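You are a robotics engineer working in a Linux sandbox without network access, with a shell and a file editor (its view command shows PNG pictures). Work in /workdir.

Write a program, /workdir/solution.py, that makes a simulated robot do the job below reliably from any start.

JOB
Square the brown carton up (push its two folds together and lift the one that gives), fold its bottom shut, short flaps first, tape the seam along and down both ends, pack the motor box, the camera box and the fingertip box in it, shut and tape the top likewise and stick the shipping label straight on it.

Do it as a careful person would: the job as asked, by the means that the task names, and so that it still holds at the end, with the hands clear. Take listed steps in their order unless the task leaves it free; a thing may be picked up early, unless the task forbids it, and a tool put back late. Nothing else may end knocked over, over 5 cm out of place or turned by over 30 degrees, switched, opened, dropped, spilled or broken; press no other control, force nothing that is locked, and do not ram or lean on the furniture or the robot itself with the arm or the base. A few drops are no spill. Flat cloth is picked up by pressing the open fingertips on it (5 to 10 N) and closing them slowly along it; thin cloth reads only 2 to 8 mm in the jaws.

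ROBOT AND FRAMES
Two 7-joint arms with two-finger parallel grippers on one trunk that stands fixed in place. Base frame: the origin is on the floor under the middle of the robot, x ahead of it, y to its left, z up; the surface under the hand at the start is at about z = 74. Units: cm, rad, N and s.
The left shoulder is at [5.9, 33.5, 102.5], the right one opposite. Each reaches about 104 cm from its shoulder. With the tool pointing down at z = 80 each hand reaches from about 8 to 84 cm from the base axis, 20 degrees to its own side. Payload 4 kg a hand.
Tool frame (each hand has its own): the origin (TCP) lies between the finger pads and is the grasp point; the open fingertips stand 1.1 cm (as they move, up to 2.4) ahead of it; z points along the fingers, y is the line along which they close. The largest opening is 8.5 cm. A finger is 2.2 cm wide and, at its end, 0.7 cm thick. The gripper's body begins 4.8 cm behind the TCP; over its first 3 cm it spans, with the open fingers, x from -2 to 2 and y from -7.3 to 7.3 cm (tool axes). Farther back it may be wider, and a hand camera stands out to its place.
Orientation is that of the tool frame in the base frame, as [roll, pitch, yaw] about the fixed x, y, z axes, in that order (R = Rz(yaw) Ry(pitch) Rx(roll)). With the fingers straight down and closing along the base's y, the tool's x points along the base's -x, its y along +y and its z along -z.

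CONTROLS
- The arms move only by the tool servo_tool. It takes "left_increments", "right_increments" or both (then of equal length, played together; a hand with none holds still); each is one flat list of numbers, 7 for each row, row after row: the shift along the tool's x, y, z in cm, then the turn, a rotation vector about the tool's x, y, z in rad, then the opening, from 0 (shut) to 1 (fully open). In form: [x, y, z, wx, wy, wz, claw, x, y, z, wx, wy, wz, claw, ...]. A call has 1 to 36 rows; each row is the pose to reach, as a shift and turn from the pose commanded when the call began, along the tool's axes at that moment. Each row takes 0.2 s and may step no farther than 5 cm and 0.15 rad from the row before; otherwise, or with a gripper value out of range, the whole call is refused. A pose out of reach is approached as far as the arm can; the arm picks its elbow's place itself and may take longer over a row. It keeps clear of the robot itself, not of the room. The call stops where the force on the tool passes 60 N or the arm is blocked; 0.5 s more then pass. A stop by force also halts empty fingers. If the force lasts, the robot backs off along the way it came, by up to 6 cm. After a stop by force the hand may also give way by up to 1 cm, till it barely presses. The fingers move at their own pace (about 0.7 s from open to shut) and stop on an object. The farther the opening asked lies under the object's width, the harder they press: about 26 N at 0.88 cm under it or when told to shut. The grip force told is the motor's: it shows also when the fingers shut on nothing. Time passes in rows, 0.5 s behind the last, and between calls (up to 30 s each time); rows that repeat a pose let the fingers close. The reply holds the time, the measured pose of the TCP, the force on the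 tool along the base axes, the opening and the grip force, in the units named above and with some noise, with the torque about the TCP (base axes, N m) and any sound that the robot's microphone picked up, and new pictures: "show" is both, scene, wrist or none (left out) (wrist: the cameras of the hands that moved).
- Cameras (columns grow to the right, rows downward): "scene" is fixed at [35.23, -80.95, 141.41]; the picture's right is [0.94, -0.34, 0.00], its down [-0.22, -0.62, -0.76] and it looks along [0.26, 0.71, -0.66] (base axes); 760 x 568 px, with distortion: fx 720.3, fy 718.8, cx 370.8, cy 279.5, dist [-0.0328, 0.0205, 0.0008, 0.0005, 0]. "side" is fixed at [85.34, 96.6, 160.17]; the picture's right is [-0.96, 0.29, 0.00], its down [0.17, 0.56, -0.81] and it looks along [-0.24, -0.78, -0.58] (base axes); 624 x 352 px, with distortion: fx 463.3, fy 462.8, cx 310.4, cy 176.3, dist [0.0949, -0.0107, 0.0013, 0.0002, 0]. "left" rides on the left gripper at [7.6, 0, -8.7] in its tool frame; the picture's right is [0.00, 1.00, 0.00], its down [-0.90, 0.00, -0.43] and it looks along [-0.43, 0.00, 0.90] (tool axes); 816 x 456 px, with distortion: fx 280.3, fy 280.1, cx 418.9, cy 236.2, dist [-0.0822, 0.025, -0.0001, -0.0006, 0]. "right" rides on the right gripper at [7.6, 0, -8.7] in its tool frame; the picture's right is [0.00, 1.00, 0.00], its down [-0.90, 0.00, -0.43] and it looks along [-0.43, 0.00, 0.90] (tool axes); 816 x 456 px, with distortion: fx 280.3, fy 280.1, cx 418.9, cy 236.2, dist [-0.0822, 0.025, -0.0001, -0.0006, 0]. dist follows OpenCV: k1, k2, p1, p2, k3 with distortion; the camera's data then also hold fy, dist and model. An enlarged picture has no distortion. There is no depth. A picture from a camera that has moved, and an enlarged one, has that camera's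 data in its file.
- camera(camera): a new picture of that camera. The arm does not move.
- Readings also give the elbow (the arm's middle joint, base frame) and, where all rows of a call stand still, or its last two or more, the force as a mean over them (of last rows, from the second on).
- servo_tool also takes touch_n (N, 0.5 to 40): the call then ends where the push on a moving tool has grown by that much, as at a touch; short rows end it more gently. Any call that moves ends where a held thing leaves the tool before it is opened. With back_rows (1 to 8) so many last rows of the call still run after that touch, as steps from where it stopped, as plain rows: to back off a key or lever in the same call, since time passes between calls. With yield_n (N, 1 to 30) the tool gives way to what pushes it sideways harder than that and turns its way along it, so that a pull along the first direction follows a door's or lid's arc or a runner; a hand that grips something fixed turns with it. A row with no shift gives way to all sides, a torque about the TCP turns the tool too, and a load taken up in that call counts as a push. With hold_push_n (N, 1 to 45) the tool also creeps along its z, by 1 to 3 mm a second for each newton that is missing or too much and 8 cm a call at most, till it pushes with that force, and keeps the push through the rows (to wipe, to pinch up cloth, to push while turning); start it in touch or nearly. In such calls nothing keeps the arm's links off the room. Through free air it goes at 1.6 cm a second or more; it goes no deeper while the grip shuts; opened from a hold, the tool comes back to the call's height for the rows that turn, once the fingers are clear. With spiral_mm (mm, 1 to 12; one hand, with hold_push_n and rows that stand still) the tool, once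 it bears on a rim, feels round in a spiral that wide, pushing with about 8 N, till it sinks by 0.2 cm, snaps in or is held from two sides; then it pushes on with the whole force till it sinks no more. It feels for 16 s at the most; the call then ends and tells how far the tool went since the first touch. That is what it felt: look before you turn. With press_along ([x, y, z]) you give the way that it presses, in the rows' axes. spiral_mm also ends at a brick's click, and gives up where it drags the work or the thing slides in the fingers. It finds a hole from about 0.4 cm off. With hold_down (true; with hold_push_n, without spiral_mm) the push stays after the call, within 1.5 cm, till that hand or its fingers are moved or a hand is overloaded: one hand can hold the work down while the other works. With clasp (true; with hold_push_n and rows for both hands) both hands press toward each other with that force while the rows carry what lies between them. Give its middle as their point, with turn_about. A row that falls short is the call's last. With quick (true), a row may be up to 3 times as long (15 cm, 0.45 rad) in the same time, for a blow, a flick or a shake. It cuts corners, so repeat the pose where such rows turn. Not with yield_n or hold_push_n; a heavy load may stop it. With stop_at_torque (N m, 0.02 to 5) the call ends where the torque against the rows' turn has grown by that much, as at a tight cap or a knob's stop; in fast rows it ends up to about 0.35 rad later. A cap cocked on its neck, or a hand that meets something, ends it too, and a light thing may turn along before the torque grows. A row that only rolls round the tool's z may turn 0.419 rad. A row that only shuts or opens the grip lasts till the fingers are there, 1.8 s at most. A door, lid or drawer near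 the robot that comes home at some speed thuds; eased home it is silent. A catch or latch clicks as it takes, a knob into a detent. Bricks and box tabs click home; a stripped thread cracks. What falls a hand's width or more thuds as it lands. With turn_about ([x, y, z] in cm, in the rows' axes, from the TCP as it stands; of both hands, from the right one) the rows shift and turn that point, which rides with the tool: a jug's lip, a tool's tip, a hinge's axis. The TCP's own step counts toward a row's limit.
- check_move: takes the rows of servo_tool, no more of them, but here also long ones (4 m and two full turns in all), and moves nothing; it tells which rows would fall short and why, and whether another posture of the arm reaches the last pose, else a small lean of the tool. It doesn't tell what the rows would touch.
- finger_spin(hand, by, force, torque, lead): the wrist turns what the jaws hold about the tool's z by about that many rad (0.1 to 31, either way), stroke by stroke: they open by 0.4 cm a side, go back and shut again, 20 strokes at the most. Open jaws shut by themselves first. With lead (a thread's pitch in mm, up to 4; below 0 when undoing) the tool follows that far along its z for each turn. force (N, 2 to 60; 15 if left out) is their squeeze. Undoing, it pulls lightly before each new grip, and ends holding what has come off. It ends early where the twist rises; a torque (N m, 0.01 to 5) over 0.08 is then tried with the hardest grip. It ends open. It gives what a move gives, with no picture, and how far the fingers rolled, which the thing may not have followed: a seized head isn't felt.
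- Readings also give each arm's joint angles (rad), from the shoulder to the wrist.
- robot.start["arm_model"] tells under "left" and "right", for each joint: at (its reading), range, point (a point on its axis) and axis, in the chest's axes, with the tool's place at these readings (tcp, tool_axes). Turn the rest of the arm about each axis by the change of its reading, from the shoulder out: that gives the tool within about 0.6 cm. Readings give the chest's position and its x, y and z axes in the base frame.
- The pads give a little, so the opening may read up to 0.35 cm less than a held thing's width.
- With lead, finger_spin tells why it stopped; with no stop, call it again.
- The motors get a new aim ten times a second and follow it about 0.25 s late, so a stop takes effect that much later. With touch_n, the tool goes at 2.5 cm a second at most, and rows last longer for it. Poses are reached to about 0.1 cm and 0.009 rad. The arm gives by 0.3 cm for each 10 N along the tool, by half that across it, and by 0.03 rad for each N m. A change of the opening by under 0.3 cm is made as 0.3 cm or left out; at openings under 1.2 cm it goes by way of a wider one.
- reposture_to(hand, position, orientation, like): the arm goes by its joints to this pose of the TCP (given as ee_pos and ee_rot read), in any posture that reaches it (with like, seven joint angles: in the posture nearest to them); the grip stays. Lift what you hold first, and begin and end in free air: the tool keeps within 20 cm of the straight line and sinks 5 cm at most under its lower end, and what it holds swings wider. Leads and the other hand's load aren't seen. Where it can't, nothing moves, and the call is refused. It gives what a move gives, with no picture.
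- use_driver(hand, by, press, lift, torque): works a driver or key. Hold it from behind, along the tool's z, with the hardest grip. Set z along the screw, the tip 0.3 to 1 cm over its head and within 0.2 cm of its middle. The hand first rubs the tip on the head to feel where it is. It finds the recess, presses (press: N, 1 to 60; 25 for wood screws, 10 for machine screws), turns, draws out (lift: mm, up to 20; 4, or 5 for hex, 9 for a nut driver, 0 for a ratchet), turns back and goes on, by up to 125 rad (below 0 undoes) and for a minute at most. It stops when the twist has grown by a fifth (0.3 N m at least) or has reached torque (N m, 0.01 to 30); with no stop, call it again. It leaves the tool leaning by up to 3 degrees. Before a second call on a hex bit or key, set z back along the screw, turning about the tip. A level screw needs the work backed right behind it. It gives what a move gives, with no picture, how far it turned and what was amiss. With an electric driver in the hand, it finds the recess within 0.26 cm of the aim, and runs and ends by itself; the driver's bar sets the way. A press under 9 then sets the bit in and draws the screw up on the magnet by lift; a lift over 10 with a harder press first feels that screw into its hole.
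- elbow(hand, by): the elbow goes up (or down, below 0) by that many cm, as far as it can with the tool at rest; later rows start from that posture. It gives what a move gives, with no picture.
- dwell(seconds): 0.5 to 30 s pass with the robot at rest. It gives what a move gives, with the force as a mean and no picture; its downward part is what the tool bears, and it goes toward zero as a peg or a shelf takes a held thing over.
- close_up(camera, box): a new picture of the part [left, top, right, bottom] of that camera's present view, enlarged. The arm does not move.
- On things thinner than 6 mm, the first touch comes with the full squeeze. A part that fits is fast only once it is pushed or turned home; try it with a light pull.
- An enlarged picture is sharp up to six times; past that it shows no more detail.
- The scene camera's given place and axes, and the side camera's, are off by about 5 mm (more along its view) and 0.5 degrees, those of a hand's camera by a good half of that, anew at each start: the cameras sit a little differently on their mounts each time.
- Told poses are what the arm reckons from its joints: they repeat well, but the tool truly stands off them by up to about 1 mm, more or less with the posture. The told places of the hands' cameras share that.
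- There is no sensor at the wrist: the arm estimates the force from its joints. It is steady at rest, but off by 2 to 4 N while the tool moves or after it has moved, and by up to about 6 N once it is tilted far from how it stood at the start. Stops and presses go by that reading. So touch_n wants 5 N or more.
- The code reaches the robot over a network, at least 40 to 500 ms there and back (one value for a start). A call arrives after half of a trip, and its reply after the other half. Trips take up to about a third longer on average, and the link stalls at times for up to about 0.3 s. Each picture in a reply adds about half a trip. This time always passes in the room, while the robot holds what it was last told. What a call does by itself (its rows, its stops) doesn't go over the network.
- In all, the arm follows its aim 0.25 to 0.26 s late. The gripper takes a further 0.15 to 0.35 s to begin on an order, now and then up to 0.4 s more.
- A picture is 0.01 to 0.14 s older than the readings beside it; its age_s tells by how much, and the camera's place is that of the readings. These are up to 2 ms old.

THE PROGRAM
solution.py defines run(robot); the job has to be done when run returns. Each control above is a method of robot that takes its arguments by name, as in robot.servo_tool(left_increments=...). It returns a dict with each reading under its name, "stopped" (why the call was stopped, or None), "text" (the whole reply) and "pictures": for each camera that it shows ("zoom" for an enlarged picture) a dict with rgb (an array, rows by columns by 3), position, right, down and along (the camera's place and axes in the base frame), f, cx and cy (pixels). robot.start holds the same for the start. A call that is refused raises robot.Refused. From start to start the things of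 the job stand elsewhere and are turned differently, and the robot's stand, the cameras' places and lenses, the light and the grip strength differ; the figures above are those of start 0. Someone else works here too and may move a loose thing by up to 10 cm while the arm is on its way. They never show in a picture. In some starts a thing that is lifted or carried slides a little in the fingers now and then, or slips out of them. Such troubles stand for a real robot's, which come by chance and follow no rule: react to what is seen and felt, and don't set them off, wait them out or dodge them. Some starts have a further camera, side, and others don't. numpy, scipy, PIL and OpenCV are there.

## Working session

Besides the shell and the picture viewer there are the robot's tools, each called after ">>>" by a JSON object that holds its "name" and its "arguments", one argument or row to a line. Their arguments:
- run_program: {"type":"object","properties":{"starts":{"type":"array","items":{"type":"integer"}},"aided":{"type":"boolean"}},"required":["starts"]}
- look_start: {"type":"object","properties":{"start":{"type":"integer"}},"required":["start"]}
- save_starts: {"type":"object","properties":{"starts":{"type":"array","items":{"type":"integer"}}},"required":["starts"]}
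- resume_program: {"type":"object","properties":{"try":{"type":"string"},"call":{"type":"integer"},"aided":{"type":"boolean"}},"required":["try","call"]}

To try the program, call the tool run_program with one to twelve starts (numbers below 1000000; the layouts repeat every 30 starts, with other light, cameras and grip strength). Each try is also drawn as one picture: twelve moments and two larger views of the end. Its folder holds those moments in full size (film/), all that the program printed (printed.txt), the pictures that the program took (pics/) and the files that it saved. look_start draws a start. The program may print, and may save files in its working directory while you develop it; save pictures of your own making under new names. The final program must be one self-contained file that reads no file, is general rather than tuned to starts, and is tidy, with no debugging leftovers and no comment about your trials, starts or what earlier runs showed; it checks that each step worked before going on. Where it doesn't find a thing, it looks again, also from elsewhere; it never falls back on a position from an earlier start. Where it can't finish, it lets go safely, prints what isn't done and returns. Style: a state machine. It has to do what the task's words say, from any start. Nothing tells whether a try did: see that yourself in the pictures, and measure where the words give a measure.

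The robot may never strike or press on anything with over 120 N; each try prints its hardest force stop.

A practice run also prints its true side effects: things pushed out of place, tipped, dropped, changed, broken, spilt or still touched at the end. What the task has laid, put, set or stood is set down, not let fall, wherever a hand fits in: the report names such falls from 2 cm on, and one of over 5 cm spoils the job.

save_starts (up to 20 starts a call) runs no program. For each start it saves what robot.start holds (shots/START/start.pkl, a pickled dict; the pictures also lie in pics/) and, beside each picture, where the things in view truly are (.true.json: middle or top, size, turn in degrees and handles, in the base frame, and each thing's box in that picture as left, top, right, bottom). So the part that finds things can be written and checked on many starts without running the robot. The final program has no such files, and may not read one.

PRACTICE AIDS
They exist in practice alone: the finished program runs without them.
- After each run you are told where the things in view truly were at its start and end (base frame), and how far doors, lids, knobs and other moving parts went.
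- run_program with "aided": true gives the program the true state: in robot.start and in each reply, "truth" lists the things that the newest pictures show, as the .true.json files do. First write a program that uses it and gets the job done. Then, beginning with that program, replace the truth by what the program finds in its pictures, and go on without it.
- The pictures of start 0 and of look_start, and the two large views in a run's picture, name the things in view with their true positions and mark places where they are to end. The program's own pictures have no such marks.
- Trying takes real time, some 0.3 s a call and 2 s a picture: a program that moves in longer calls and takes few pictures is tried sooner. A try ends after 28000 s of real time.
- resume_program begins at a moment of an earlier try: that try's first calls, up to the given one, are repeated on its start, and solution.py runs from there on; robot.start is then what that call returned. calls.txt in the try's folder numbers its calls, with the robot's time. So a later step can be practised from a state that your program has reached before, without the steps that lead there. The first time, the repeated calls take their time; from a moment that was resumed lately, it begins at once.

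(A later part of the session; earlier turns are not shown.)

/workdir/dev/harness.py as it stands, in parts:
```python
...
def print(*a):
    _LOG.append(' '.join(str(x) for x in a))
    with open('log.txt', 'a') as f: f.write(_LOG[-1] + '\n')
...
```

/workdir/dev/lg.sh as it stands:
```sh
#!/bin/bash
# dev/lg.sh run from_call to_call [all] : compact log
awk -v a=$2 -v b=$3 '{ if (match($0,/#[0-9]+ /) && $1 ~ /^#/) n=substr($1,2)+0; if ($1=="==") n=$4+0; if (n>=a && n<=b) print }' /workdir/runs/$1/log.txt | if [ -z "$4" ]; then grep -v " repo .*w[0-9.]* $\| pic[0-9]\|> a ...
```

View /workdir/tmp/v.png

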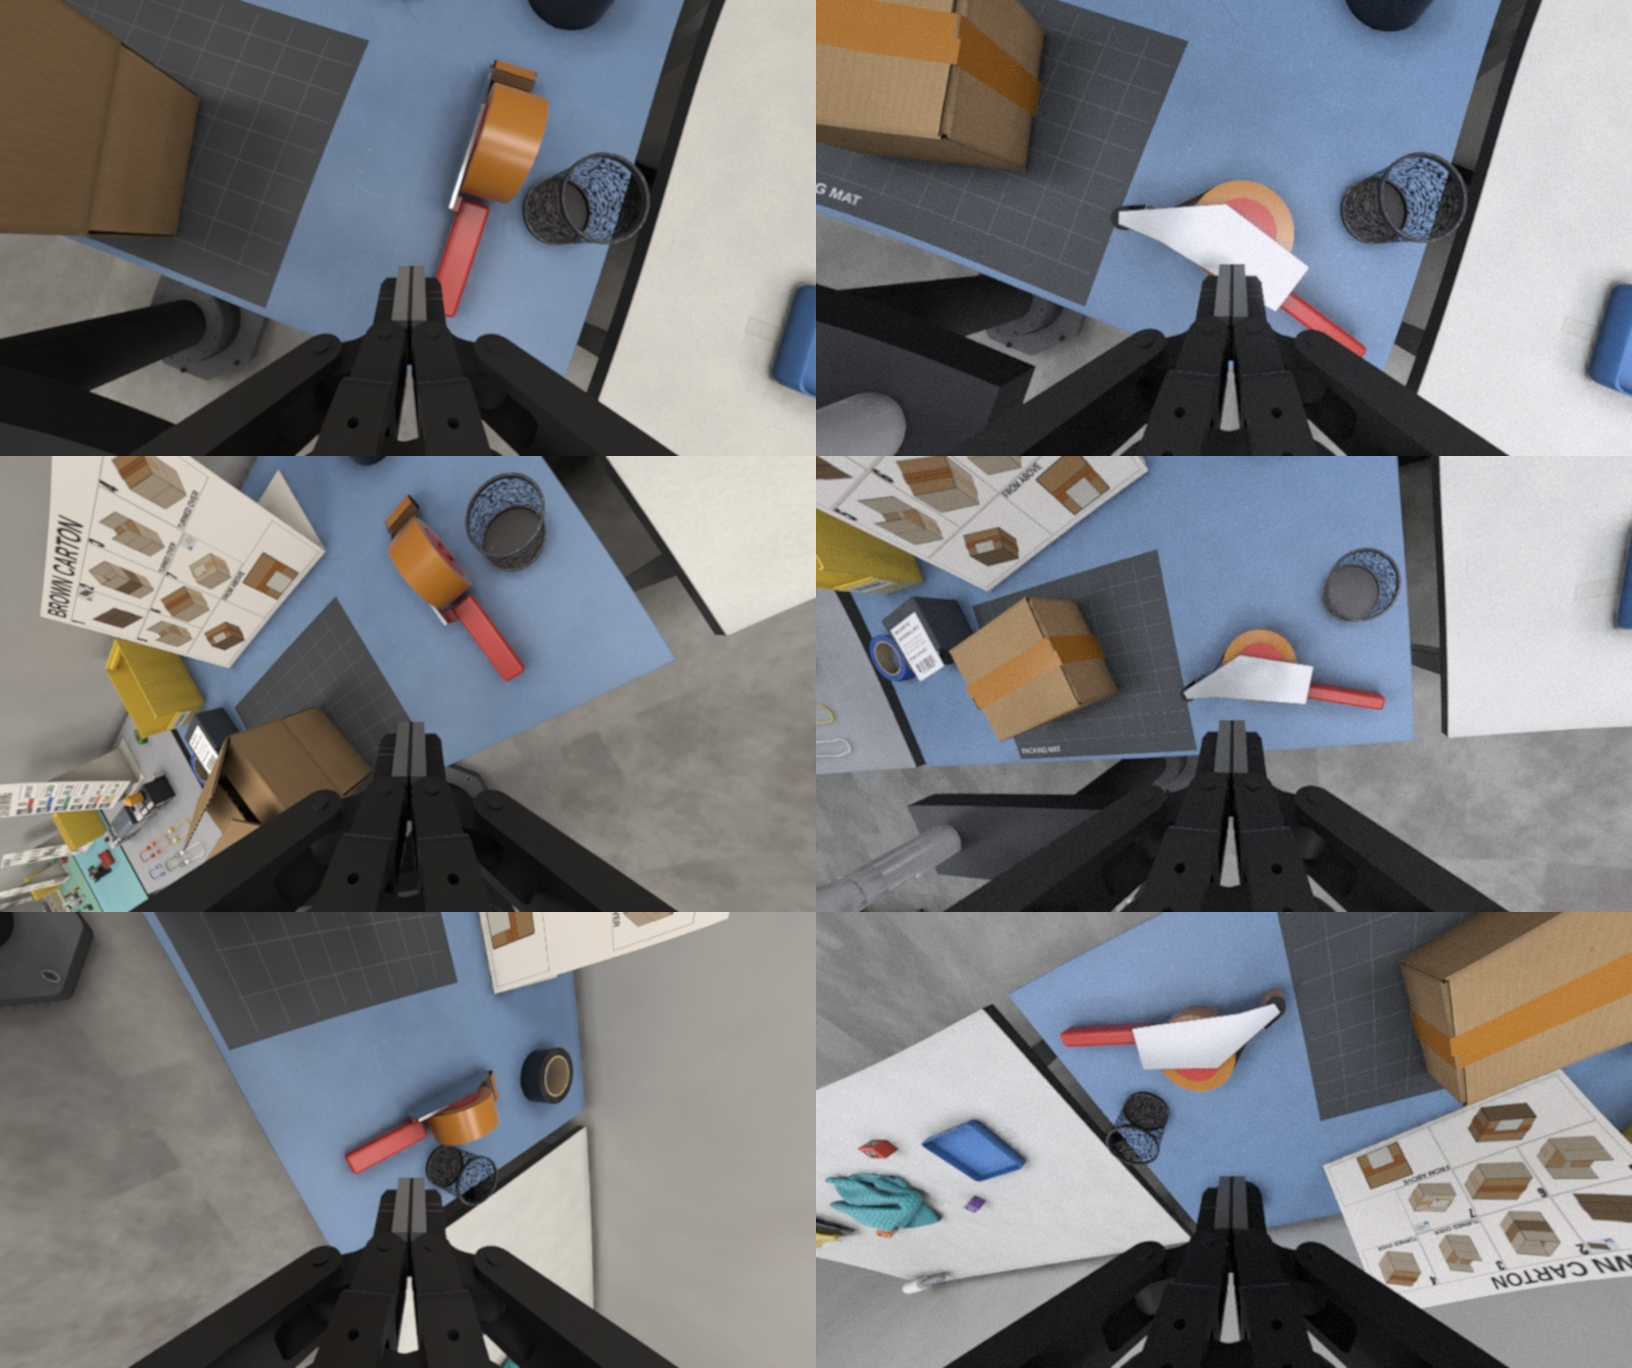

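```bash
cd /workdir && for d in runs/044_start* runs/045_start*; do echo "$d: $(grep -c thud $d/log.txt) thuds | $(grep -E '^[a-z_]+: ' $d/log.txt | sort | uniq -c | tr -s ' ' | tr '\n' ';' | cut -c1-200) | $(grep measure_grip $d/log.txt | sed 's/.*Grip(//; s/)//' | awk '{printf "%s/%s/%.0f ", $1,$2,$3}')"; done; grep -h thud runs/04[45]_start*/log.txt | cut -c1-170
```

```text
runs/044_start0: 0 thuds |  1 pack: the camera box has been moved; | -6.0/0.6/46 -6.1/0.8/46 -6.4/1.2/44 -6.0/0.8/47 -6.0/0.8/45 -6.2/0.8/46 -6.3/0.8/46 -6.3/0.8/46 -6.4/0.8/46 -6.3/1.1/44 
runs/044_start11: 0 thuds |  4 fetch_gun: there is no place to work on the carton; | -6.0/0.4/45 -6.1/0.5/45 -6.2/0.5/45 -6.2/0.7/45 
runs/044_start17: 0 thuds |  | -5.8/0.4/48 -6.1/0.3/48 -6.3/0.8/45 -6.1/1.0/45 -6.0/0.5/48 -6.2/0.5/48 -6.4/0.9/46 -6.3/0.8/46 -6.5/1.0/45 -6.1/0.8/47 
runs/044_start21: 0 thuds |  1 pack: the camera box is not in the jaws; | -5.8/0.5/45 -6.1/0.7/45 -6.3/1.3/43 -6.2/1.2/43 -6.0/0.8/44 -6.1/0.9/44 -6.4/1.4/42 -6.4/1.3/42 -6.4/1.3/43 -6.2/1.2/43 
runs/044_start3: 0 thuds |  1 tape: stopped in row 11 (right hand): the arm was blocked (forearm on the robot's body); the commanded pose is now the measured one; 1 turn: stopped in row 3 (left hand): the held thing left the to | -5.8/0.6/45 -5.8/0.5/45 -6.0/0.9/44 -6.0/1.0/44 -5.8/0.7/45 -5.8/0.3/46 -6.1/0.9/43 -6.1/0.8/44 -6.3/0.9/44 -6.1/0.9/46 
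runs/044_start7: 0 thuds |  4 turn: there is no place to work on the carton; | 
runs/045_start1: 0 thuds |  | -5.9/0.4/45 -6.0/0.4/45 -6.2/0.5/45 -6.0/0.6/47 -5.7/0.5/45 -5.9/0.4/45 -6.1/0.7/45 -6.0/0.7/45 
runs/045_start11: 0 thuds |  | -5.9/0.6/45 -6.0/0.6/45 -6.2/0.8/45 -6.1/0.8/44 -5.8/0.5/45 -5.9/0.5/45 -6.1/0.5/46 -6.0/0.6/45 -5.8/0.5/45 -6.0/0.6/45 -6.1/0.7/45 -6.0/0.8/45 
runs/045_start13: 0 thuds |  | -5.8/0.5/45 -6.0/0.6/45 -6.3/1.1/43 -6.1/0.9/43 -5.8/0.6/45 -6.0/0.6/45 -6.2/1.3/42 -6.0/1.1/44 
runs/045_start18: 0 thuds |  1 tape: the carton has been moved; | -5.8/0.5/45 -6.1/0.8/45 -6.1/0.9/45 -6.4/1.4/43 -6.2/1.1/45 -5.9/0.7/45 -6.2/0.8/50 -7.6/1.2/45 -7.6/1.2/45 -7.4/1.2/45 -5.8/0.7/45 -6.2/0.8/50 -6.4/1.3/47 -6.2/1.2/48 
runs/045_start2: 0 thuds |  | -5.7/0.5/44 -5.8/0.5/45 -6.1/1.0/43 -6.4/1.0/42 -5.9/0.4/45 -6.2/0.4/46 -6.5/0.7/45 -6.4/0.6/45 
runs/045_start23: 1 thuds |  4 fetch_gun: the gun is not seen; | -5.8/0.5/45 -5.8/0.5/45 
runs/045_start24: 1 thuds |  4 fetch_gun: the gun is not seen; 1 pack: the fingertip box has been moved; 1 return_gun: stopped (right hand): the held thing left the tool; the commanded pose is now the measured one; 1 tape: it fo | -6.2/1.1/61 -6.2/1.0/61 -6.2/1.1/61 -5.9/0.8/45 -6.1/0.9/45 -5.4/0.6/42 -6.9/1.5/44 -6.8/1.5/44 -6.9/1.4/44 -6.6/1.1/43 -6.0/0.8/45 -6.1/0.9/45 -6.5/1.1/45 -6.5/1.1/45 
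runs/045_start27: 0 thuds |  | -6.5/1.2/68 -6.5/1.2/68 -6.5/1.5/71 -5.8/0.5/44 -6.0/0.5/44 -6.3/1.2/42 -6.1/1.1/42 -5.6/0.5/45 -5.8/0.6/45 -6.0/0.8/45 -6.7/1.2/43 
runs/045_start4: 0 thuds |  | -5.7/0.5/45 -5.9/0.6/45 -6.7/0.9/43 -6.5/0.9/43 -5.8/0.5/45 -5.9/0.5/45 -6.3/1.1/43 -6.0/1.1/43 
runs/045_start5: 0 thuds |  | -5.8/0.6/45 -6.0/0.4/46 -6.2/0.7/45 -6.1/1.1/44 -5.8/0.6/45 -5.9/0.6/45 -6.2/0.9/45 -6.1/0.9/45 
runs/045_start7: 0 thuds |  | -6.3/1.1/47 -6.3/0.7/49 -6.4/0.6/49 -6.3/0.9/48 -6.2/0.9/48 -6.2/0.9/48 -6.4/1.1/46 -6.3/1.1/46 -6.6/1.2/45 -6.3/1.2/50 
runs/045_start9: 0 thuds |  1 return_gun: it found no way there; nothing moved; 1 tape: the roller does not meet the carton; | -5.8/0.3/45 -5.9/0.4/45 -5.4/0.3/44 -6.0/0.6/44 -6.2/0.7/44 -6.2/0.6/44 -6.0/0.6/44 -5.8/0.6/44 -5.9/0.6/44 -6.1/0.7/45 -5.8/0.7/44 
  #134 337s fetch_gun:16 S r[55.6, -67.3, 99.5] F[-0.0, -1.0, 2.0] w0.00 heard: thud STOP stopped in row 8 (right hand): the held thing left the tool; the commanded pose 
  #502 1172s return_gun:6 repo r[44.6, -67.2, 95.0] F[1.0, -0.0, 1.0] w0.00 heard: thud STOP stopped (right hand): the held thing left the tool; the commanded pose is now
```

```bash
cd /workdir && n=$(grep -B3 "roller does not" runs/045_start9/log.txt | grep -o "#[0-9]*" | tail -1 | tr -d '#'); W=170 dev/lg.sh 045_start9 $((n-30)) $((n+22)) all | grep -v agreement
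```

```text
  #129 334s tape:30 S r[53.9,-26,114.8] F[1,-2,6] w2.19 
  #130 337s tape:31 S r[50.6,-14.9,113.7] F[2,-2,4] w2.19 heard: rip,rip 
  #131 339s tape:32 S l[49.8,-10.4,98.7] F[0,-1,2] w8.53 STOP row 3 (left hand): the held thing left the tool; the commanded pose is now the measured one
  #132 340s tape:32 S l[49.7,-10.4,100.7] F[1,-1,3] w8.53 
  #133 342s tape:32 S l[49.7,-10.5,100.8] F[1,-1,3] w0.00 
  > plan left #4 cost 0.2
  #134 345s tape:32 repo l[66.9,-0.9,103.7] F[-1,-0,1] w0.00 
  #135 348s tape:32 repo l[66,-2.8,114.1] F[0,-1,0] w0.00 
  #136 349s tape:32 repo l[58.6,-9.7,100.8] F[0,0,1] w0.00 
  #137 351s tape:32 S l[58.4,-9.7,100.7] F[0,-0,1] w0.00 
  #138 352s tape:32 S l[58.5,-9.7,97] F[1,-0,1] w0.00 
  #139 353s tape:32 S l[58.5,-9.7,95.9] F[-1,1,16] w0.00 
  #140 355s tape:33 S r[50.5,-14.7,113.6] F[1,1,2] w2.19 
  #141 356s tape:33 S r[50.5,-14.8,113.6] F[1,1,4] w2.19 
  #142 359s tape:34 S r[47.9,-6.1,111.9] F[1,-1,5] w2.19 heard: rip,rip 
  #143 362s tape:36 S r[45.3,2.8,109.7] F[2,-3,6] w2.19 heard: rip,rip 
  #144 364s tape:37 S l[58.4,-9.7,101.7] F[0,-1,-1] w0.00 
  #145 365s tape:37 S l[58.4,-9.7,101.7] F[0,-1,-0] w0.00 
  > plan left #46 cost 3.2
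  #146 367s tape:37 repo l[71.8,-6,106.5] F[1,-1,1] w0.00 
  #147 369s tape:37 repo l[70.3,-7.6,116] F[0,-1,1] w0.00 
  #148 371s tape:37 repo l[56,-21.3,106.6] F[0,1,1] w0.00 
  #149 373s tape:37 S l[55.8,-21.4,106.7] F[1,0,1] w8.53 
  #150 375s tape:37 S l[55.8,-21.5,96.2] F[1,-1,1] w8.53 
  #151 376s tape:37 S l[55.8,-21.5,95] F[-2,2,17] w8.56 
  #152 379s tape:38 S r[44.8,4.6,108.8] F[2,2,16] w2.32 heard: rip,rip 
  #153 381s tape:39 S r[44.9,4.3,108.8] F[2,2,16] w2.35 
  #154 382s tape:39 S r[45,3.9,108.9] F[4,3,14] w2.35 
  #155 383s tape:39 S r[45,3.7,108.8] F[3,2,14] w2.35 
  #156 384s tape:39 S r[45.2,3.3,108.8] F[2,3,15] w2.35 
  #157 386s tape:39 S r[45.2,3,108.8] F[3,2,15] w2.35 heard: rip 
  #158 387s tape:39 S r[45.3,2.7,108.8] F[3,3,15] w2.35 
  #159 388s tape:39 S r[45.4,2.3,108.8] F[2,2,14] w2.35 
tape: the roller does not meet the carton
  #160 391s back_off:8 S l[55.9,-20.3,109.1] F[0,-1,3] w8.53 
  #161 394s back_off:8 S l[55.9,-20.1,110.3] F[0,-0,2] w8.53 
== tape  call 161  t 394  cpu 34
  #162 pic36 right
  > measure_grip True Grip(-5.4 0.3 43.7)
  #163 396s watch:3 repo r[38.7,6.5,111.4] F[4,-0,-3] w2.19 heard: rip 
  #164 400s watch:3 repo r[36.4,-31.8,112.2] F[1,-2,-6] w2.19 heard: snap 
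  #165 403s watch:3 repo r[36,-46,112] F[3,1,-6] w2.19 
  #166 406s watch:3 repo l[46.6,1.7,113.4] F[1,1,1] w8.53 
  #167 pic37 left
  > watch Carton(52 -17.9 16.6 90 92.6 90 90 90 90 0) true ([52,-17.9,88.2],17,'bbf:90 btf:1 bw:92 fbf:90 ftf:1 lbf:93 ltf:-0 lw:88 rbf:94 rtf:-0 rw:88')
  > plan left #5 cost 2.2
  #168 412s tape:8 repo l[49.9,-10.3,106.7] F[1,0,2] w8.53 
  > plan right #0 cost 1.6
  #169 415s tape:8 repo r[44.9,-43.1,101.2] F[2,-1,-6] w2.19 
  #170 419s tape:8 repo r[56.9,-35.2,118.4] F[1,2,-5] w2.19 
  #171 420s tape:8 S l[49.7,-10.4,106.8] F[2,-1,1] w8.53 r[56.9,-35.1,118.3] F[1,3,-4] w2.19 
  #172 pic38 left
  > confirm 
  #173 422s tape:10 S l[49.7,-10.4,106.8] F[2,-1,1] w8.53 
  #174 423s tape:10 S l[49.8,-10.4,96.3] F[1,-1,2] w8.53 
  #175 425s tape:10 S l[49.8,-10.4,95] F[-0,3,20] w8.56 
  #176 pic39 right
  > measure_grip True Grip(-6 0.6 43.7)
  #177 428s tape:23 S r[56.1,-33.2,106.3] F[2,-1,-6] w2.19 
  #178 429s tape:25 S r[55.4,-31.1,106.3] F[4,-4,-4] w2.19 
  #179 431s tape:26 S r[55.4,-30.9,106.3] F[4,-5,-5] w2.19 
  #180 432s tape:26 S r[55.3,-30.7,106.3] F[4,-6,-6] w2.19 
  #181 434s tape:27 S r[55.1,-30,109.2] F[3,-6,-6] w2.19 heard: rip 
```

```bash
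cd /workdir && W=170 dev/lg.sh 045_start9 100 130 all | grep -v agreement | tail -32;  W=170 dev/lg.sh 045_start9 181 215 | grep -v agreement | grep "tape:3[0-9] S r\|tape:[24][0-9] S r\|>"; for d in runs/044_start* runs/045_start*; do echo "$d $(grep -E 'tape:38 S r' $d/log.txt | sed 's/.*F//; s/ w.*//' | tr '\n' ' ') n39: $(grep -cE 'tape:39 S r' $d/log.txt)"; done
```

```text
  > plan right #0 cost 0.1
  #107 290s fetch_gun:6 repo r[55.4,-52.3,94.4] F[0,0,-0] w0.00 
  #108 291s fetch_gun:6 S r[55.4,-52.3,94.4] F[0,0,-0] w5.99 
  #109 293s fetch_gun:7 S r[55.5,-52.3,82.4] F[1,0,-1] w5.99 
  #110 pic32 right
  > see gun True Place(60.8 -49.6 9.6) true ([60.9,-49.6,76.9],10)
  #111 296s fetch_gun:10 S r[55.4,-52.3,77.4] F[2,1,-0] w5.99 
  #112 298s fetch_gun:11 S r[55.4,-52.4,77.4] F[2,1,0] w2.19 
  #113 300s fetch_gun:16 S r[55.3,-52.3,99.4] F[0,0,-5] w2.19 
== tape  call 113  t 300  cpu 33
  #114 pic33 right
  > measure_grip True Grip(-5.8 0.3 45)
  > plan left #5 cost 2.3
  #115 306s tape:8 repo l[49.8,-10.5,106.7] F[2,-1,3] w0.00 
  > plan right #0 cost 1.6
  #116 308s tape:8 repo r[49.2,-55.6,100.1] F[1,1,-6] w2.19 
  #117 312s tape:8 repo r[50.6,-54,106.3] F[2,-0,-6] w2.19 
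  #118 317s tape:8 repo r[56.9,-35.2,118.7] F[1,2,-6] w2.19 
  #119 318s tape:8 S l[49.8,-10.5,106.8] F[1,-1,1] w8.53 r[56.8,-35.3,118.7] F[0,1,-6] w2.19 
  #120 pic34 left
  > confirm 
  #121 320s tape:10 S l[49.8,-10.5,106.7] F[2,-1,1] w8.53 
  #122 322s tape:10 S l[49.8,-10.5,96.6] F[0,-1,8] w8.56 
  #123 324s tape:10 S l[49.8,-10.6,94.9] F[2,-1,19] w8.72 
  #124 pic35 right
  > measure_grip True Grip(-5.9 0.4 45)
  #125 326s tape:23 S r[56.2,-33.5,106.2] F[2,2,-3] w2.19 
  #126 328s tape:25 S r[55.5,-31.3,106.2] F[2,-3,-5] w2.19 
  #127 330s tape:27 S r[55.2,-30.6,109.2] F[4,-5,-6] w2.19 
  #128 333s tape:29 S r[53.9,-26,114.8] F[1,-2,4] w2.19 heard: rip 
  #129 334s tape:30 S r[53.9,-26,114.8] F[1,-2,6] w2.19 
  #130 337s tape:31 S r[50.6,-14.9,113.7] F[2,-2,4] w2.19 heard: rip,rip 
  #181 434s tape:27 S r[55.1,-30,109.2] F[3,-6,-6] w2.19 heard: rip 
  #182 437s tape:29 S r[53.6,-25.1,114.8] F[2,-2,1] w2.19 heard: rip,rip 
  #183 438s tape:30 S r[53.6,-25.1,114.8] F[2,-2,3] w2.19 
  #184 442s tape:31 S r[50.5,-14.6,113.6] F[2,-2,2] w2.19 heard: rip,rip 
  > plan left #4 cost 0.2
  #193 460s tape:34 S r[47.7,-5.2,112.1] F[2,-1,3] w2.19 heard: rip,rip 
  #194 463s tape:36 S r[45,3.8,110] F[3,-2,4] w2.19 heard: rip,rip 
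  > plan left #46 cost 3.2
  #203 479s tape:38 S r[44.4,5.6,108.1] F[-0,4,-4] w2.19 heard: rip,rip 
  #204 481s tape:40 S r[44.5,5.6,105.8] F[-0,4,-4] w2.19 heard: rip 
  #205 483s tape:42 S r[45.2,3,105.8] F[0,8,-2] w2.19 heard: snap 
  #206 485s tape:44 S r[44.6,5.8,105.2] F[2,-0,-5] w2.19 
  #209 493s tape:47 S r[45.1,3.8,117.5] F[2,-1,-5] w2.19 
  > measure_grip True Grip(-6.2 0.7 44.4)
  > plan right #0 cost 0.4
  > measure_grip True Grip(-6.2 0.6 44.2)
  > plan right #0 cost 0.4
runs/044_start0 [-1.0, 7.0, -3.0] [-2.0, 7.0, -5.0] [-2.0, 7.0, -3.0]  n39: 0
runs/044_start11 [-2.0, 6.0, -2.0]  n39: 0
runs/044_start17 [-1.0, 5.0, -2.0] [-2.0, 6.0, -2.0] [-1.0, 2.0, -3.0]  n39: 5
runs/044_start21 [1.0, 7.0, -0.0] [-0.0, 4.0, -3.0] [-0.0, 3.0, -3.0]  n39: 2
runs/044_start3 [-1.0, 5.0, -2.0] [-1.0, 6.0, 0.0]  n39: 1
runs/044_start7  n39: 0
runs/045_start1 [1.0, 4.0, -3.0] [0.0, 4.0, -3.0]  n39: 0
runs/045_start11 [-4.0, 3.0, -2.0] [-2.0, 5.0, -5.0] [-4.0, 3.0, -2.0]  n39: 4
runs/045_start13 [1.0, 7.0, -3.0] [2.0, 8.0, -3.0]  n39: 1
runs/045_start18 [-3.0, 8.0, -5.0] [-2.0, 6.0, -4.0] [-3.0, 6.0, -4.0]  n39: 0
runs/045_start2 [-1.0, 7.0, -4.0] [-2.0, 6.0, -6.0]  n39: 0
runs/045_start23  n39: 0
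runs/045_start24 [2.0, 1.0, 10.0] [0.0, 5.0, -4.0] [-2.0, 4.0, -4.0]  n39: 11
runs/045_start27 [-2.0, 7.0, -2.0] [-3.0, 8.0, -3.0]  n39: 0
runs/045_start4 [-5.0, 6.0, -3.0] [-3.0, 6.0, -4.0]  n39: 1
runs/045_start5 [-4.0, 4.0, -6.0] [-5.0, 4.0, -8.0]  n39: 0
runs/045_start7 [0.0, 6.0, -4.0] [-0.0, 5.0, -2.0] [0.0, 4.0, -3.0]  n39: 6
runs/045_start9 [2.0, 2.0, 16.0] [-0.0, 4.0, -4.0] [1.0, 4.0, -4.0]  n39: 8
```

```bash
cd /workdir && grep -nE "^[a-z_]+: " runs/045_start24/log.txt | head -3;  W=150 dev/lg.sh 045_start24 100 235 | grep -E "S r|>|^==|^[a-z]" | grep -v "plan\|true" | head -90
```

```text
356:tape: the roller does not meet the carton
385:tape: it found no way there; nothing moved
727:pack: the fingertip box has been moved
== fold_bottom  call 109  t 305  cpu 48
== fetch_gun  call 113  t 312  cpu 49
  #117 320s fetch_gun:6 S r[45.4,-67.1,94.4] F[1,-1,0] w5.97 
  #118 322s fetch_gun:7 S r[45.5,-67,82.3] F[0,-2,1] w5.97 
  #120 324s fetch_gun:10 S r[45.5,-67.1,77.4] F[1,-1,1] w5.97 
  #121 326s fetch_gun:11 S r[45.5,-67.1,77.4] F[1,-1,1] w2.21 
  #122 328s fetch_gun:16 S r[45.3,-67.2,99.3] F[-0,-0,-3] w2.28 
== tape  call 122  t 328  cpu 51
  > measure_grip True Grip(-6.2 1.1 61.2)
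== return_gun  call 123  t 328  cpu 51
  > measure_grip True Grip(-6.2 1 61.2)
  #128 339s return_gun:6 S r[45,-67.2,94.9] F[1,-0,-4] w2.28 
  > measure_grip True Grip(-6.2 1.1 61.2)
  #130 341s return_gun:10 S r[45,-67.2,83] F[1,-0,-4] w2.28 
  #131 344s return_gun:11 S r[45.1,-67.2,78] F[0,-1,-3] w2.28 STOP row 13 (right hand): the force on the tool changed by as much as was asked; the com
  #132 346s return_gun:12 S r[45,-67.2,78] F[0,-1,-2] w6.01 
  #133 348s return_gun:15 S r[45.1,-67.1,93.9] F[2,0,-0] w5.97 
== fetch_gun  call 133  t 348  cpu 51
  #137 356s fetch_gun:6 S r[45.4,-67.2,94.4] F[0,-0,-0] w5.97 
  #138 357s fetch_gun:7 S r[45.5,-67.2,82.4] F[0,0,1] w6.01 
  #140 360s fetch_gun:10 S r[45.4,-67.2,77.4] F[0,-0,1] w5.97 
  #141 362s fetch_gun:11 S r[45.4,-67.2,77.4] F[0,-0,1] w2.21 
  #142 364s fetch_gun:16 S r[45.4,-67.1,99.3] F[0,-1,-4] w2.21 
== tape  call 142  t 364  cpu 53
  > measure_grip True Grip(-5.9 0.8 45)
  > measure_grip True Grip(-6.1 0.9 45.2)
  #154 400s tape:23 S r[47.8,-39.5,106.4] F[1,-2,-3] w2.21 
  #155 402s tape:25 S r[47.2,-37.3,106.4] F[3,-4,-4] w2.21 
  #156 403s tape:26 S r[47.2,-37.1,106.4] F[3,-6,-4] w2.21 
  #157 404s tape:26 S r[47.2,-36.9,106.5] F[3,-7,-5] w2.21 
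  #158 406s tape:27 S r[46.9,-36.2,109.4] F[2,-7,-4] w2.24 heard: rip 
  #159 409s tape:29 S r[45.6,-31.6,115.2] F[0,-3,5] w2.24 heard: rip,rip 
  #160 411s tape:30 S r[45.6,-31.6,115.2] F[0,-3,6] w2.24 
  #161 414s tape:31 S r[42.4,-20.8,114] F[-0,-2,5] w2.24 heard: rip,rip 
  #171 433s tape:33 S r[42.3,-20.7,114.1] F[-1,-0,4] w2.21 
  #172 436s tape:34 S r[39.5,-11.7,112.2] F[2,-2,8] w2.24 heard: rip,rip 
  #173 439s tape:36 S r[36.8,-2.7,110] F[1,-2,3] w2.28 heard: rip,rip 
  #182 456s tape:38 S r[36.3,-1.1,108.7] F[2,1,10] w2.51 heard: rip,rip 
  #183 457s tape:39 S r[36.4,-1.3,108.8] F[1,2,9] w2.51 
  #184 458s tape:39 S r[36.4,-1.7,108.8] F[1,1,9] w2.51 
  #185 459s tape:39 S r[36.6,-2,108.8] F[0,1,9] w2.51 
  #186 460s tape:39 S r[36.7,-2.3,108.8] F[2,1,8] w2.51 heard: rip 
  #187 462s tape:39 S r[36.8,-2.7,108.7] F[1,0,9] w2.51 
  #188 463s tape:39 S r[36.9,-3,108.7] F[1,1,9] w2.51 
  #189 464s tape:39 S r[37,-3.4,108.7] F[0,-0,9] w2.57 
tape: the roller does not meet the carton
== tape  call 191  t 470  cpu 54
  > measure_grip True Grip(-5.4 0.6 41.7)
tape: it found no way there; nothing moved
== tape  call 194  t 476  cpu 57
  > measure_grip True Grip(-6.9 1.5 43.7)
  > measure_grip True Grip(-6.8 1.5 44.1)
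  #212 522s tape:23 S r[46.8,-39.7,107.2] F[-0,0,-4] w2.21 
  #213 523s tape:25 S r[46.2,-37.5,107.1] F[2,-4,-4] w2.21 
  #214 524s tape:26 S r[46.2,-37.3,107.1] F[2,-5,-5] w2.21 
  #215 526s tape:27 S r[46,-36.6,110.1] F[2,-5,-5] w2.21 heard: rip 
  #216 530s tape:29 S r[44.7,-31.8,115.4] F[1,-1,-1] w2.21 heard: rip 
  #217 531s tape:30 S r[44.6,-31.7,115.4] F[1,-1,1] w2.21 
  #218 532s tape:30 S r[44.7,-31.8,115.4] F[0,-1,3] w2.21 
  #219 533s tape:30 S r[44.7,-31.8,115.4] F[-0,-0,6] w2.21 
  #220 537s tape:31 S r[41.7,-20.9,114.2] F[0,-1,3] w2.21 heard: rip,rip 
  #230 555s tape:33 S r[41.7,-20.9,114.2] F[0,-1,5] w2.21 
  #231 558s tape:34 S r[39.2,-11.6,112.5] F[1,-2,3] w2.21 heard: rip,rip 
  #232 562s tape:36 S r[36.7,-2.4,110.4] F[1,-1,3] w2.21 heard: rip,rip 
```

```bash
cd /workdir && python3 - <<'E'
import re,glob,ast,numpy as np
for d in sorted(glob.glob('runs/045_start*')):
    q={}
    for l in open(d+'/q.txt'):
        n,name,a,b=ast.literal_eval(l); q[n]=b
    out=[];mode=None
    for l in open(d+'/log.txt'):
        m=re.match(r'\s+#(\d+) (\d+)s (\S+) (\S+) .*?r\[([^\]]*)\]',l)
        if not m: continue
        n=int(m[1]); who=m[3]; p=[round(float(x)) for x in m[5].split(',')]
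        if who=='fetch_gun:16': out.append('\n  F %s q%s'%(p,np.round(q[n],1).tolist()))
        if who=='tape:8' and m[4]=='repo': out.append(str(p))
        if who=='tape:23': out.append('T q%s\n     back'%np.round(q[n],1).tolist())
        if who=='return_gun:6' and m[4]=='repo': out.append(str(p))
        if who=='return_gun:10': out.append('R q%s'%np.round(q[n],1).tolist())
    print(d,' '.join(out).replace(', ',','))
E
```

```text
runs/045_start1 
  F [35,-67,99] q[-1.9,0.4,-0.7,1.9,-0.7,0.9,1.9] [59,-56,124] [58,-52,129] [55,-48,129] [49,-36,119] T q[1.1,-0.4,1.0,2.3,-2.5,-0.4,-0.2]
     back [59,-17,134] [64,-33,146] [63,-60,127] [46,-66,103] [35,-67,94] R q[-1.0,0.8,0.5,2.1,1.7,-1.2,-0.3] 
  F [35,-67,99] q[-0.6,0.6,1.2,1.9,1.9,-1.5,-0.8] [59,-68,109] [63,-71,114] [60,-62,107] [49,-35,110] T q[-1.3,1.0,-1.9,2.4,-1.4,-1.0,-1.2]
     back [37,3,120] [60,-20,148] [60,-27,158] [64,-42,136] [35,-67,107] [35,-67,95] R q[-1.0,0.8,0.6,2.1,1.7,-1.2,-0.4]
runs/045_start11 
  F [40,-67,100] q[-2.0,1.1,-1.7,1.8,0.8,0.9,0.4] [58,-59,137] [60,-58,132] [52,-44,119] T q[-1.5,0.9,-2.0,2.1,-1.9,-0.9,-0.5]
     back [57,-31,147] [57,-40,155] [59,-45,156] [40,-68,95] R q[-1.3,0.7,-0.0,2.0,1.8,-0.8,-0.6] 
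  F [40,-67,99] q[-2.0,1.1,-1.7,1.9,0.8,0.8,0.4] [57,-54,127] [59,-54,122] [53,-45,110] T q[-1.5,0.7,-1.4,2.2,-1.8,-0.3,-0.5]
     back [58,-27,137] [60,-36,146] [61,-44,147] [40,-67,94] R q[-1.3,0.7,-0.0,2.0,1.8,-0.8,-0.5] 
  F [40,-68,99] q[-1.2,0.4,0.1,1.9,2.1,-1.0,-1.1] [57,-79,123] [53,-45,110] T q[-1.5,0.7,-1.4,2.2,-1.8,-0.3,-0.5]
     back [58,-26,137] [60,-36,146] [61,-43,147] [40,-68,95] R q[-1.3,0.7,-0.0,2.0,1.8,-0.8,-0.6]
runs/045_start13 
  F [40,-62,99] q[-2.1,1.1,-1.8,2.0,0.9,0.8,0.2] [56,-51,133] [52,-38,119] T q[-1.7,0.4,-1.8,2.2,-2.3,-0.4,-0.4]
     back [54,-26,152] [54,-35,161] [55,-40,162] [40,-62,95] R q[-1.2,0.7,-0.0,2.2,1.7,-0.7,-0.4] 
  F [40,-62,99] q[-2.1,1.1,-1.8,2.0,0.9,0.8,0.2] [46,-54,97] [55,-43,106] [53,-37,110] T q[-1.2,1.1,-1.9,2.3,1.8,1.1,2.1]
     back [42,2,128] [58,-32,109] [40,-62,115] [40,-62,95] R q[-2.0,1.3,-1.4,2.1,1.3,0.5,0.1]
runs/045_start18 
  F [40,-52,99] q[-2.0,1.1,-1.9,2.2,1.1,0.8,-0.2] [42,-52,98] [45,-49,101] [52,-33,119] T q[-1.2,0.9,-2.1,2.2,1.5,1.1,2.2]
     back [41,7,138] [62,-27,112] [40,-52,115] [40,-52,95] R q[-1.9,1.4,-1.4,2.4,2.0,0.6,-0.6] 
  F [40,-52,99] q[-1.7,0.2,-0.7,2.3,2.1,-0.7,-1.2] [61,-52,126] [60,-48,119] [53,-29,110] T q[-1.0,0.4,-1.3,2.3,-1.6,-0.4,-1.3]
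     back [56,-5,132] [63,-14,149] [38,-53,95] R q[-1.9,1.2,-1.3,2.5,2.1,0.4,-0.8] 
  F [40,-52,100] q[-2.1,0.9,-1.8,2.3,1.0,0.6,-0.1] [48,-44,104] [53,-29,110] T q[-1.0,0.5,-1.4,2.2,1.5,0.5,1.9]
     back [42,10,129] [62,-28,106] [39,-53,115] [39,-53,95] R q[-2.0,1.4,-1.4,2.5,2.1,0.6,-0.6]
runs/045_start2 
  F [51,-57,99] q[-1.7,1.1,-1.8,2.0,1.2,0.8,-0.2] [60,-43,132] [61,-46,130] [54,-36,119] T q[-1.6,0.4,-1.7,2.1,-2.4,-0.4,-0.3]
     back [56,-8,145] [58,-20,148] [50,-57,95] R q[-1.6,1.3,-1.4,2.1,1.7,0.6,-0.4] 
  F [50,-57,99] q[-1.7,1.0,-1.7,2.0,1.1,0.7,-0.1] [53,-54,101] [52,-54,104] [53,-35,110] T q[-1.2,0.8,-1.6,2.3,1.7,0.7,2.0]
     back [42,4,129] [44,-26,106] [50,-57,115] [50,-57,95] R q[-0.3,0.9,1.0,2.2,-1.8,1.4,2.6]
runs/045_start23 
  F [56,-67,100] q[-1.6,1.2,-1.6,1.6,1.0,0.8,0.2]
runs/045_start24 
  F [45,-67,99] q[-1.9,1.2,-1.7,1.8,0.9,0.8,0.3] [51,-76,96] [50,-74,96] [45,-67,95] R q[-1.6,1.0,-0.6,2.0,1.8,-0.6,-0.3] 
  F [45,-67,99] q[-1.3,0.4,-0.3,1.8,2.3,-0.8,-1.3] [53,-65,151] [48,-41,119] T q[1.1,-0.5,1.1,2.2,-2.6,-0.4,0.1]
     back [47,-39,114] [47,-42,120] T q[1.0,-0.5,1.1,2.2,-2.6,-0.4,0.0]
     back [53,-12,128] [62,-23,137] [66,-29,144] [69,-33,144] [44,-67,95] R q[-0.5,0.9,0.9,2.0,1.5,-1.4,-0.6] 
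  F [45,-67,99] q[-0.7,0.5,0.6,1.9,-1.2,1.2,2.1] [50,-86,118] [53,-72,102] [58,-71,113] [52,-44,110] T q[-1.4,1.1,-1.8,2.3,1.7,0.9,2.2]
     back [41,-3,105] [38,-16,94] [45,-67,95]
runs/045_start27 
  F [36,-67,99] q[-1.9,0.4,-0.7,1.9,-0.7,0.9,1.9] [36,-67,119] [20,-90,114] [18,-101,124] [24,-99,128] [32,-92,126] [35,-67,115] [35,-67,95] R q[-1.9,1.1,-0.4,2.0,2.0,-0.9,-0.2] 
  F [36,-67,100] q[-1.6,0.4,-0.3,1.9,2.3,-1.0,-1.1] [56,-74,139] [51,-37,119] T q[-1.6,0.7,-1.9,2.2,-2.0,-0.6,-0.6]
     back [54,-27,152] [53,-36,162] [55,-41,162] [60,-55,136] [35,-67,95] R q[-1.4,0.7,-0.0,2.1,1.9,-0.8,-0.6] 
  F [36,-67,99] q[-1.9,0.4,-0.7,1.9,-0.7,0.8,1.9] [36,-67,119] [43,-48,113] [51,-37,130] [51,-37,110] T q[-1.3,1.1,-1.9,2.3,1.7,1.0,2.1]
     back [39,1,128] [45,-35,110] [35,-67,115] [35,-67,95] R q[-1.8,0.8,-0.7,2.1,-0.8,0.4,2.2]
runs/045_start4 
  F [41,-52,99] q[-2.0,1.1,-1.9,2.2,1.1,0.8,-0.2] [55,-41,129] [58,-45,128] [53,-36,119] T q[-1.6,0.4,-1.8,2.1,-2.4,-0.4,-0.3]
     back [50,-38,118] [40,-52,95] R q[-1.9,1.4,-1.5,2.4,-1.2,-0.7,2.6] 
  F [40,-52,99] q[-2.0,1.1,-1.9,2.2,1.2,0.8,-0.2] [50,-55,110] [53,-50,113] [53,-30,110] T q[-1.0,0.8,-1.7,2.3,1.8,0.9,1.7]
     back [54,0,116] [54,-41,97] [40,-52,95] R q[-1.9,1.3,-1.4,2.4,2.0,0.6,-0.7]
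runs/045_start5 
  F [45,-67,99] q[-1.9,1.2,-1.7,1.8,0.9,0.9,0.3] [58,-57,136] [59,-58,136] [59,-57,132] [52,-44,119] T q[-1.7,0.7,-1.8,2.1,-2.2,-0.6,-0.3]
     back [57,-31,148] [57,-40,157] [58,-45,158] [45,-67,95] R q[-1.2,0.7,-0.0,2.0,1.8,-0.7,-0.7] 
  F [45,-68,99] q[-1.9,1.1,-1.7,1.8,0.9,0.8,0.3] [40,-70,96] [42,-67,96] [51,-46,110] T q[-1.6,0.7,-1.5,2.3,1.5,0.3,2.4]
     back [52,-40,117] [45,-68,95] R q[-1.9,1.3,-1.3,2.0,1.2,0.5,0.2]
runs/045_start7 
  F [56,-62,99] q[-1.6,1.1,-1.7,1.7,1.1,0.8,0.0] [63,-50,136] [63,-52,137] [62,-52,133] [53,-39,119] T q[-1.5,0.5,-1.7,2.0,-2.4,-0.5,-0.2]
     back [55,-28,152] [54,-38,162] [57,-43,163] [55,-62,94] R q[-0.9,0.8,-0.0,1.9,1.5,-0.7,-0.6] 
  F [55,-62,99] q[-0.8,0.4,0.0,1.8,-1.1,0.8,1.8] [55,-62,119] [55,-43,112] [57,-39,130] [57,-39,110] T q[-1.3,0.8,-1.5,2.1,1.5,0.6,2.3]
     back [52,-47,110] [54,-50,108] [56,-39,110] T q[-1.3,0.8,-1.5,2.2,1.6,0.6,2.2]
     back [37,5,119] [37,-16,101] [42,-22,95] [54,-62,95] R q[-1.0,0.8,-0.1,2.0,-1.7,0.7,2.7]
runs/045_start9 
  F [55,-52,99] q[-1.6,1.0,-1.6,2.0,1.2,0.6,-0.3] [49,-56,100] [51,-54,106] [57,-35,119] T q[-1.1,1.0,-2.0,2.0,1.5,1.1,2.3]
     back [45,-43,101] [57,-35,118] T q[-1.2,1.0,-2.0,2.1,1.5,1.1,2.3]
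     back [42,3,130] [39,2,137] [37,1,140] [40,-5,119] [53,-22,110] [55,-52,94] R q[-0.2,0.8,0.6,2.2,-1.9,1.0,2.6] 
  F [56,-52,99] q[-0.1,0.4,0.8,2.0,1.8,-0.9,-1.2] [72,-51,116] [57,-29,110] T q[-0.9,0.6,-1.3,2.2,-1.2,-0.5,-1.5]
     back [60,3,117] [68,-3,125] [75,-10,128] [55,-52,94] R q[-0.0,0.9,1.0,2.2,1.2,-1.3,-0.7]
```

```bash
cd /workdir && cat dev/state.py; sed -n 80,130p dev/harness.py; cat tmp/ed.py; ls runs/045_start24/pics | tail -4; cat runs/045_start24/pics/567_right.json | head -c 1500
```

```text
# offline access to a run: J=job_at(run,call), V=views(run,[pic numbers],job)
import sys; _argv=sys.argv; __name__='m'
exec(open('/workdir/dev/mock.py').read())
def rundir(run): return run if run.startswith('/') else '/workdir/runs/'+run
def load_state(run,call=None):
    fs=sorted(glob.glob(rundir(run)+'/state_*.txt')); f=fs[-1] if call is None else [f for f in fs if int(f.split('_')[-0+[i for i,p in enumerate(f.split('_')) if p.endswith('/state')][0]+1])<=call][-1]
    return eval(re.sub(r'short=([^,]*),',r'left=\1, right=\1,',open(f).read()),{**globals(),'array':lambda x,shape=None,dtype=float:np.array(x,dtype).reshape(shape or np.shape(x)),'float64':np.float64,'nan':np.nan})
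def job_at(run,call=None):
    S=load_state(run,call); m=Mock({**S['rig']['reading'],**S['start']}); job=MockJob(m,0,0)
    job.__dict__.update(S['job']); job.rig.aim,job.rig.load=S['rig']['aim'],S['rig']['load']; job.troubles=Counter(); job.state=S['state']; return job
def picfiles(run): return sorted([f for f in glob.glob(rundir(run)+'/pics/*.png') if re.search('left|right',f)],key=lambda f:int(os.path.basename(f).split('_')[0]))[-len(glob.glob(rundir(run)+'/balls_*.npy')):]
def views(run,nums,job):
    F=picfiles(run); out=[]
    for n in nums:
        f=F[n-1]; hand='left' if 'left' in os.path.basename(f) else 'right'
        v=View(pic(f),np.load(rundir(run)+'/balls_%03d.npy'%n)); v.calibrate(job.mounts[hand],job.gains[hand]); out.append(v)
    return out
def overlay(v,shape,scale=1):
    im=cv2.resize(v.rgb[:,:,::-1].copy(),None,fx=scale,fy=scale)
    for _,solids in shape:
        for o in v.outlines(np.asarray(solids)): cv2.polylines(im,[cv2.convexHull(np.clip(o*scale,-3000,3000).astype(np.int32))],True,(0,255,0),1)
    return im
    travel = job.rig.travel
    def tr(hand, plan, blocks):
        if len(plan.path) > 1: print('  > plan %s #%d cost %.1f' % (hand, plan.index, plan.cost))
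        return travel(hand, plan, blocks)
    job.rig.travel = tr
    for fn in _WATCHED:
        def wrapf(f, fn=fn):
            def g(*a, **k):
                r = f(*a, **k); print('  >', fn, _r(r, 2) if isinstance(r, np.ndarray) else r.front if isinstance(r, Bench) else _short(r) if isinstance(r, tuple) else r); return r
            return g
        if fn in globals(): globals()[fn] = wrapf(globals()[fn])
    snap = job.snap
    def sn(*a, **k):
        v = snap(*a, **k); np.save('balls_%03d.npy' % spy.pics, v.robot_balls); return v
    job.snap = sn
_WATCHED = ('tape_contrasts', 'label_on', 'find_bench', 'find_flat_carton', 'tape_shows')
def run(robot):
    spy = Spy(robot); state = 'survey'
    if RESUME:
        S = eval(RESUME, {**globals(), 'array': lambda x, shape=None, dtype=float: np.array(x, dtype).reshape(shape or np.shape(x)), 'float64': np.float64, 'nan': np.nan}); spy.n = S['n']; state = S['state']
        spy.start = {**S['rig']['reading'], **S['start']}
    job = Job(spy)
    if RESUME:
        job.__dict__.update(S['job']); job.rig.aim, job.rig.load = S['rig']['aim'], S['rig']['load']; job.troubles = Counter()
    _hook(job, spy)
    if STOP_AT:
        def stop(): raise SystemExit
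        setattr(job, STOP_AT, stop)
    try: job.run(state)
    except SystemExit: print('stopped for dev')
    except Exception: print(traceback.format_exc())
    sys.stdout.write('\n'.join([l[:110] for l in _LOG if not l.startswith((' ', '=='))][-5:])[-420:] + '\n')
STOP_AT = None
import glob
def sub(old,new,count=1):
    hits=[f for f in glob.glob('/workdir/parts/[a-z]_*.py') if old in open(f).read()]
    assert len(hits)==1,(len(hits),old[:80]); s=open(hits[0]).read(); assert s.count(old)==count,(s.count(old),old[:80])
    open(hits[0],'w').write(s.replace(old,new))
def redef(name,new):
    """replace a def (top-level or method) by new text"""
    import re
    for f in glob.glob('/workdir/parts/[a-z]_*.py'):
        L=open(f).read().split('\n'); idx=[i for i,l in enumerate(L) if re.match(r'( {4})?def %s\('%name,l) and (l.startswith(' ')==new.startswith(' ') or not new)]
        if not idx: continue
        assert len(idx)==1,(name,idx); i=idx[0]; ind=len(L[i])-len(L[i].lstrip()); j=i+1
        while j<len(L) and (not L[j].strip() or len(L[j])-len(L[j].lstrip())>ind): j+=1
        if new:
            while not L[j-1].strip(): j-=1
        L[i:j]=new.rstrip('\n').split('\n') if new else []; open(f,'w').write('\n'.join(L)); return
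    raise KeyError(name)
586_right.json
586_right.png
588_right.json
588_right.png
{"position": [49.02, -74.22, 119.65], "right": [-0.1626, -0.9608, -0.2247], "down": [-0.9678, 0.1109, 0.2258], "along": [-0.1921, 0.2542, -0.9479], "f": 280.3, "cx": 418.9, "cy": 236.2, "fy": 280.1, "dist": [-0.0822, 0.025, -0.0001, -0.0006, 0], "model": "radial", "age_s": 0.05}
```

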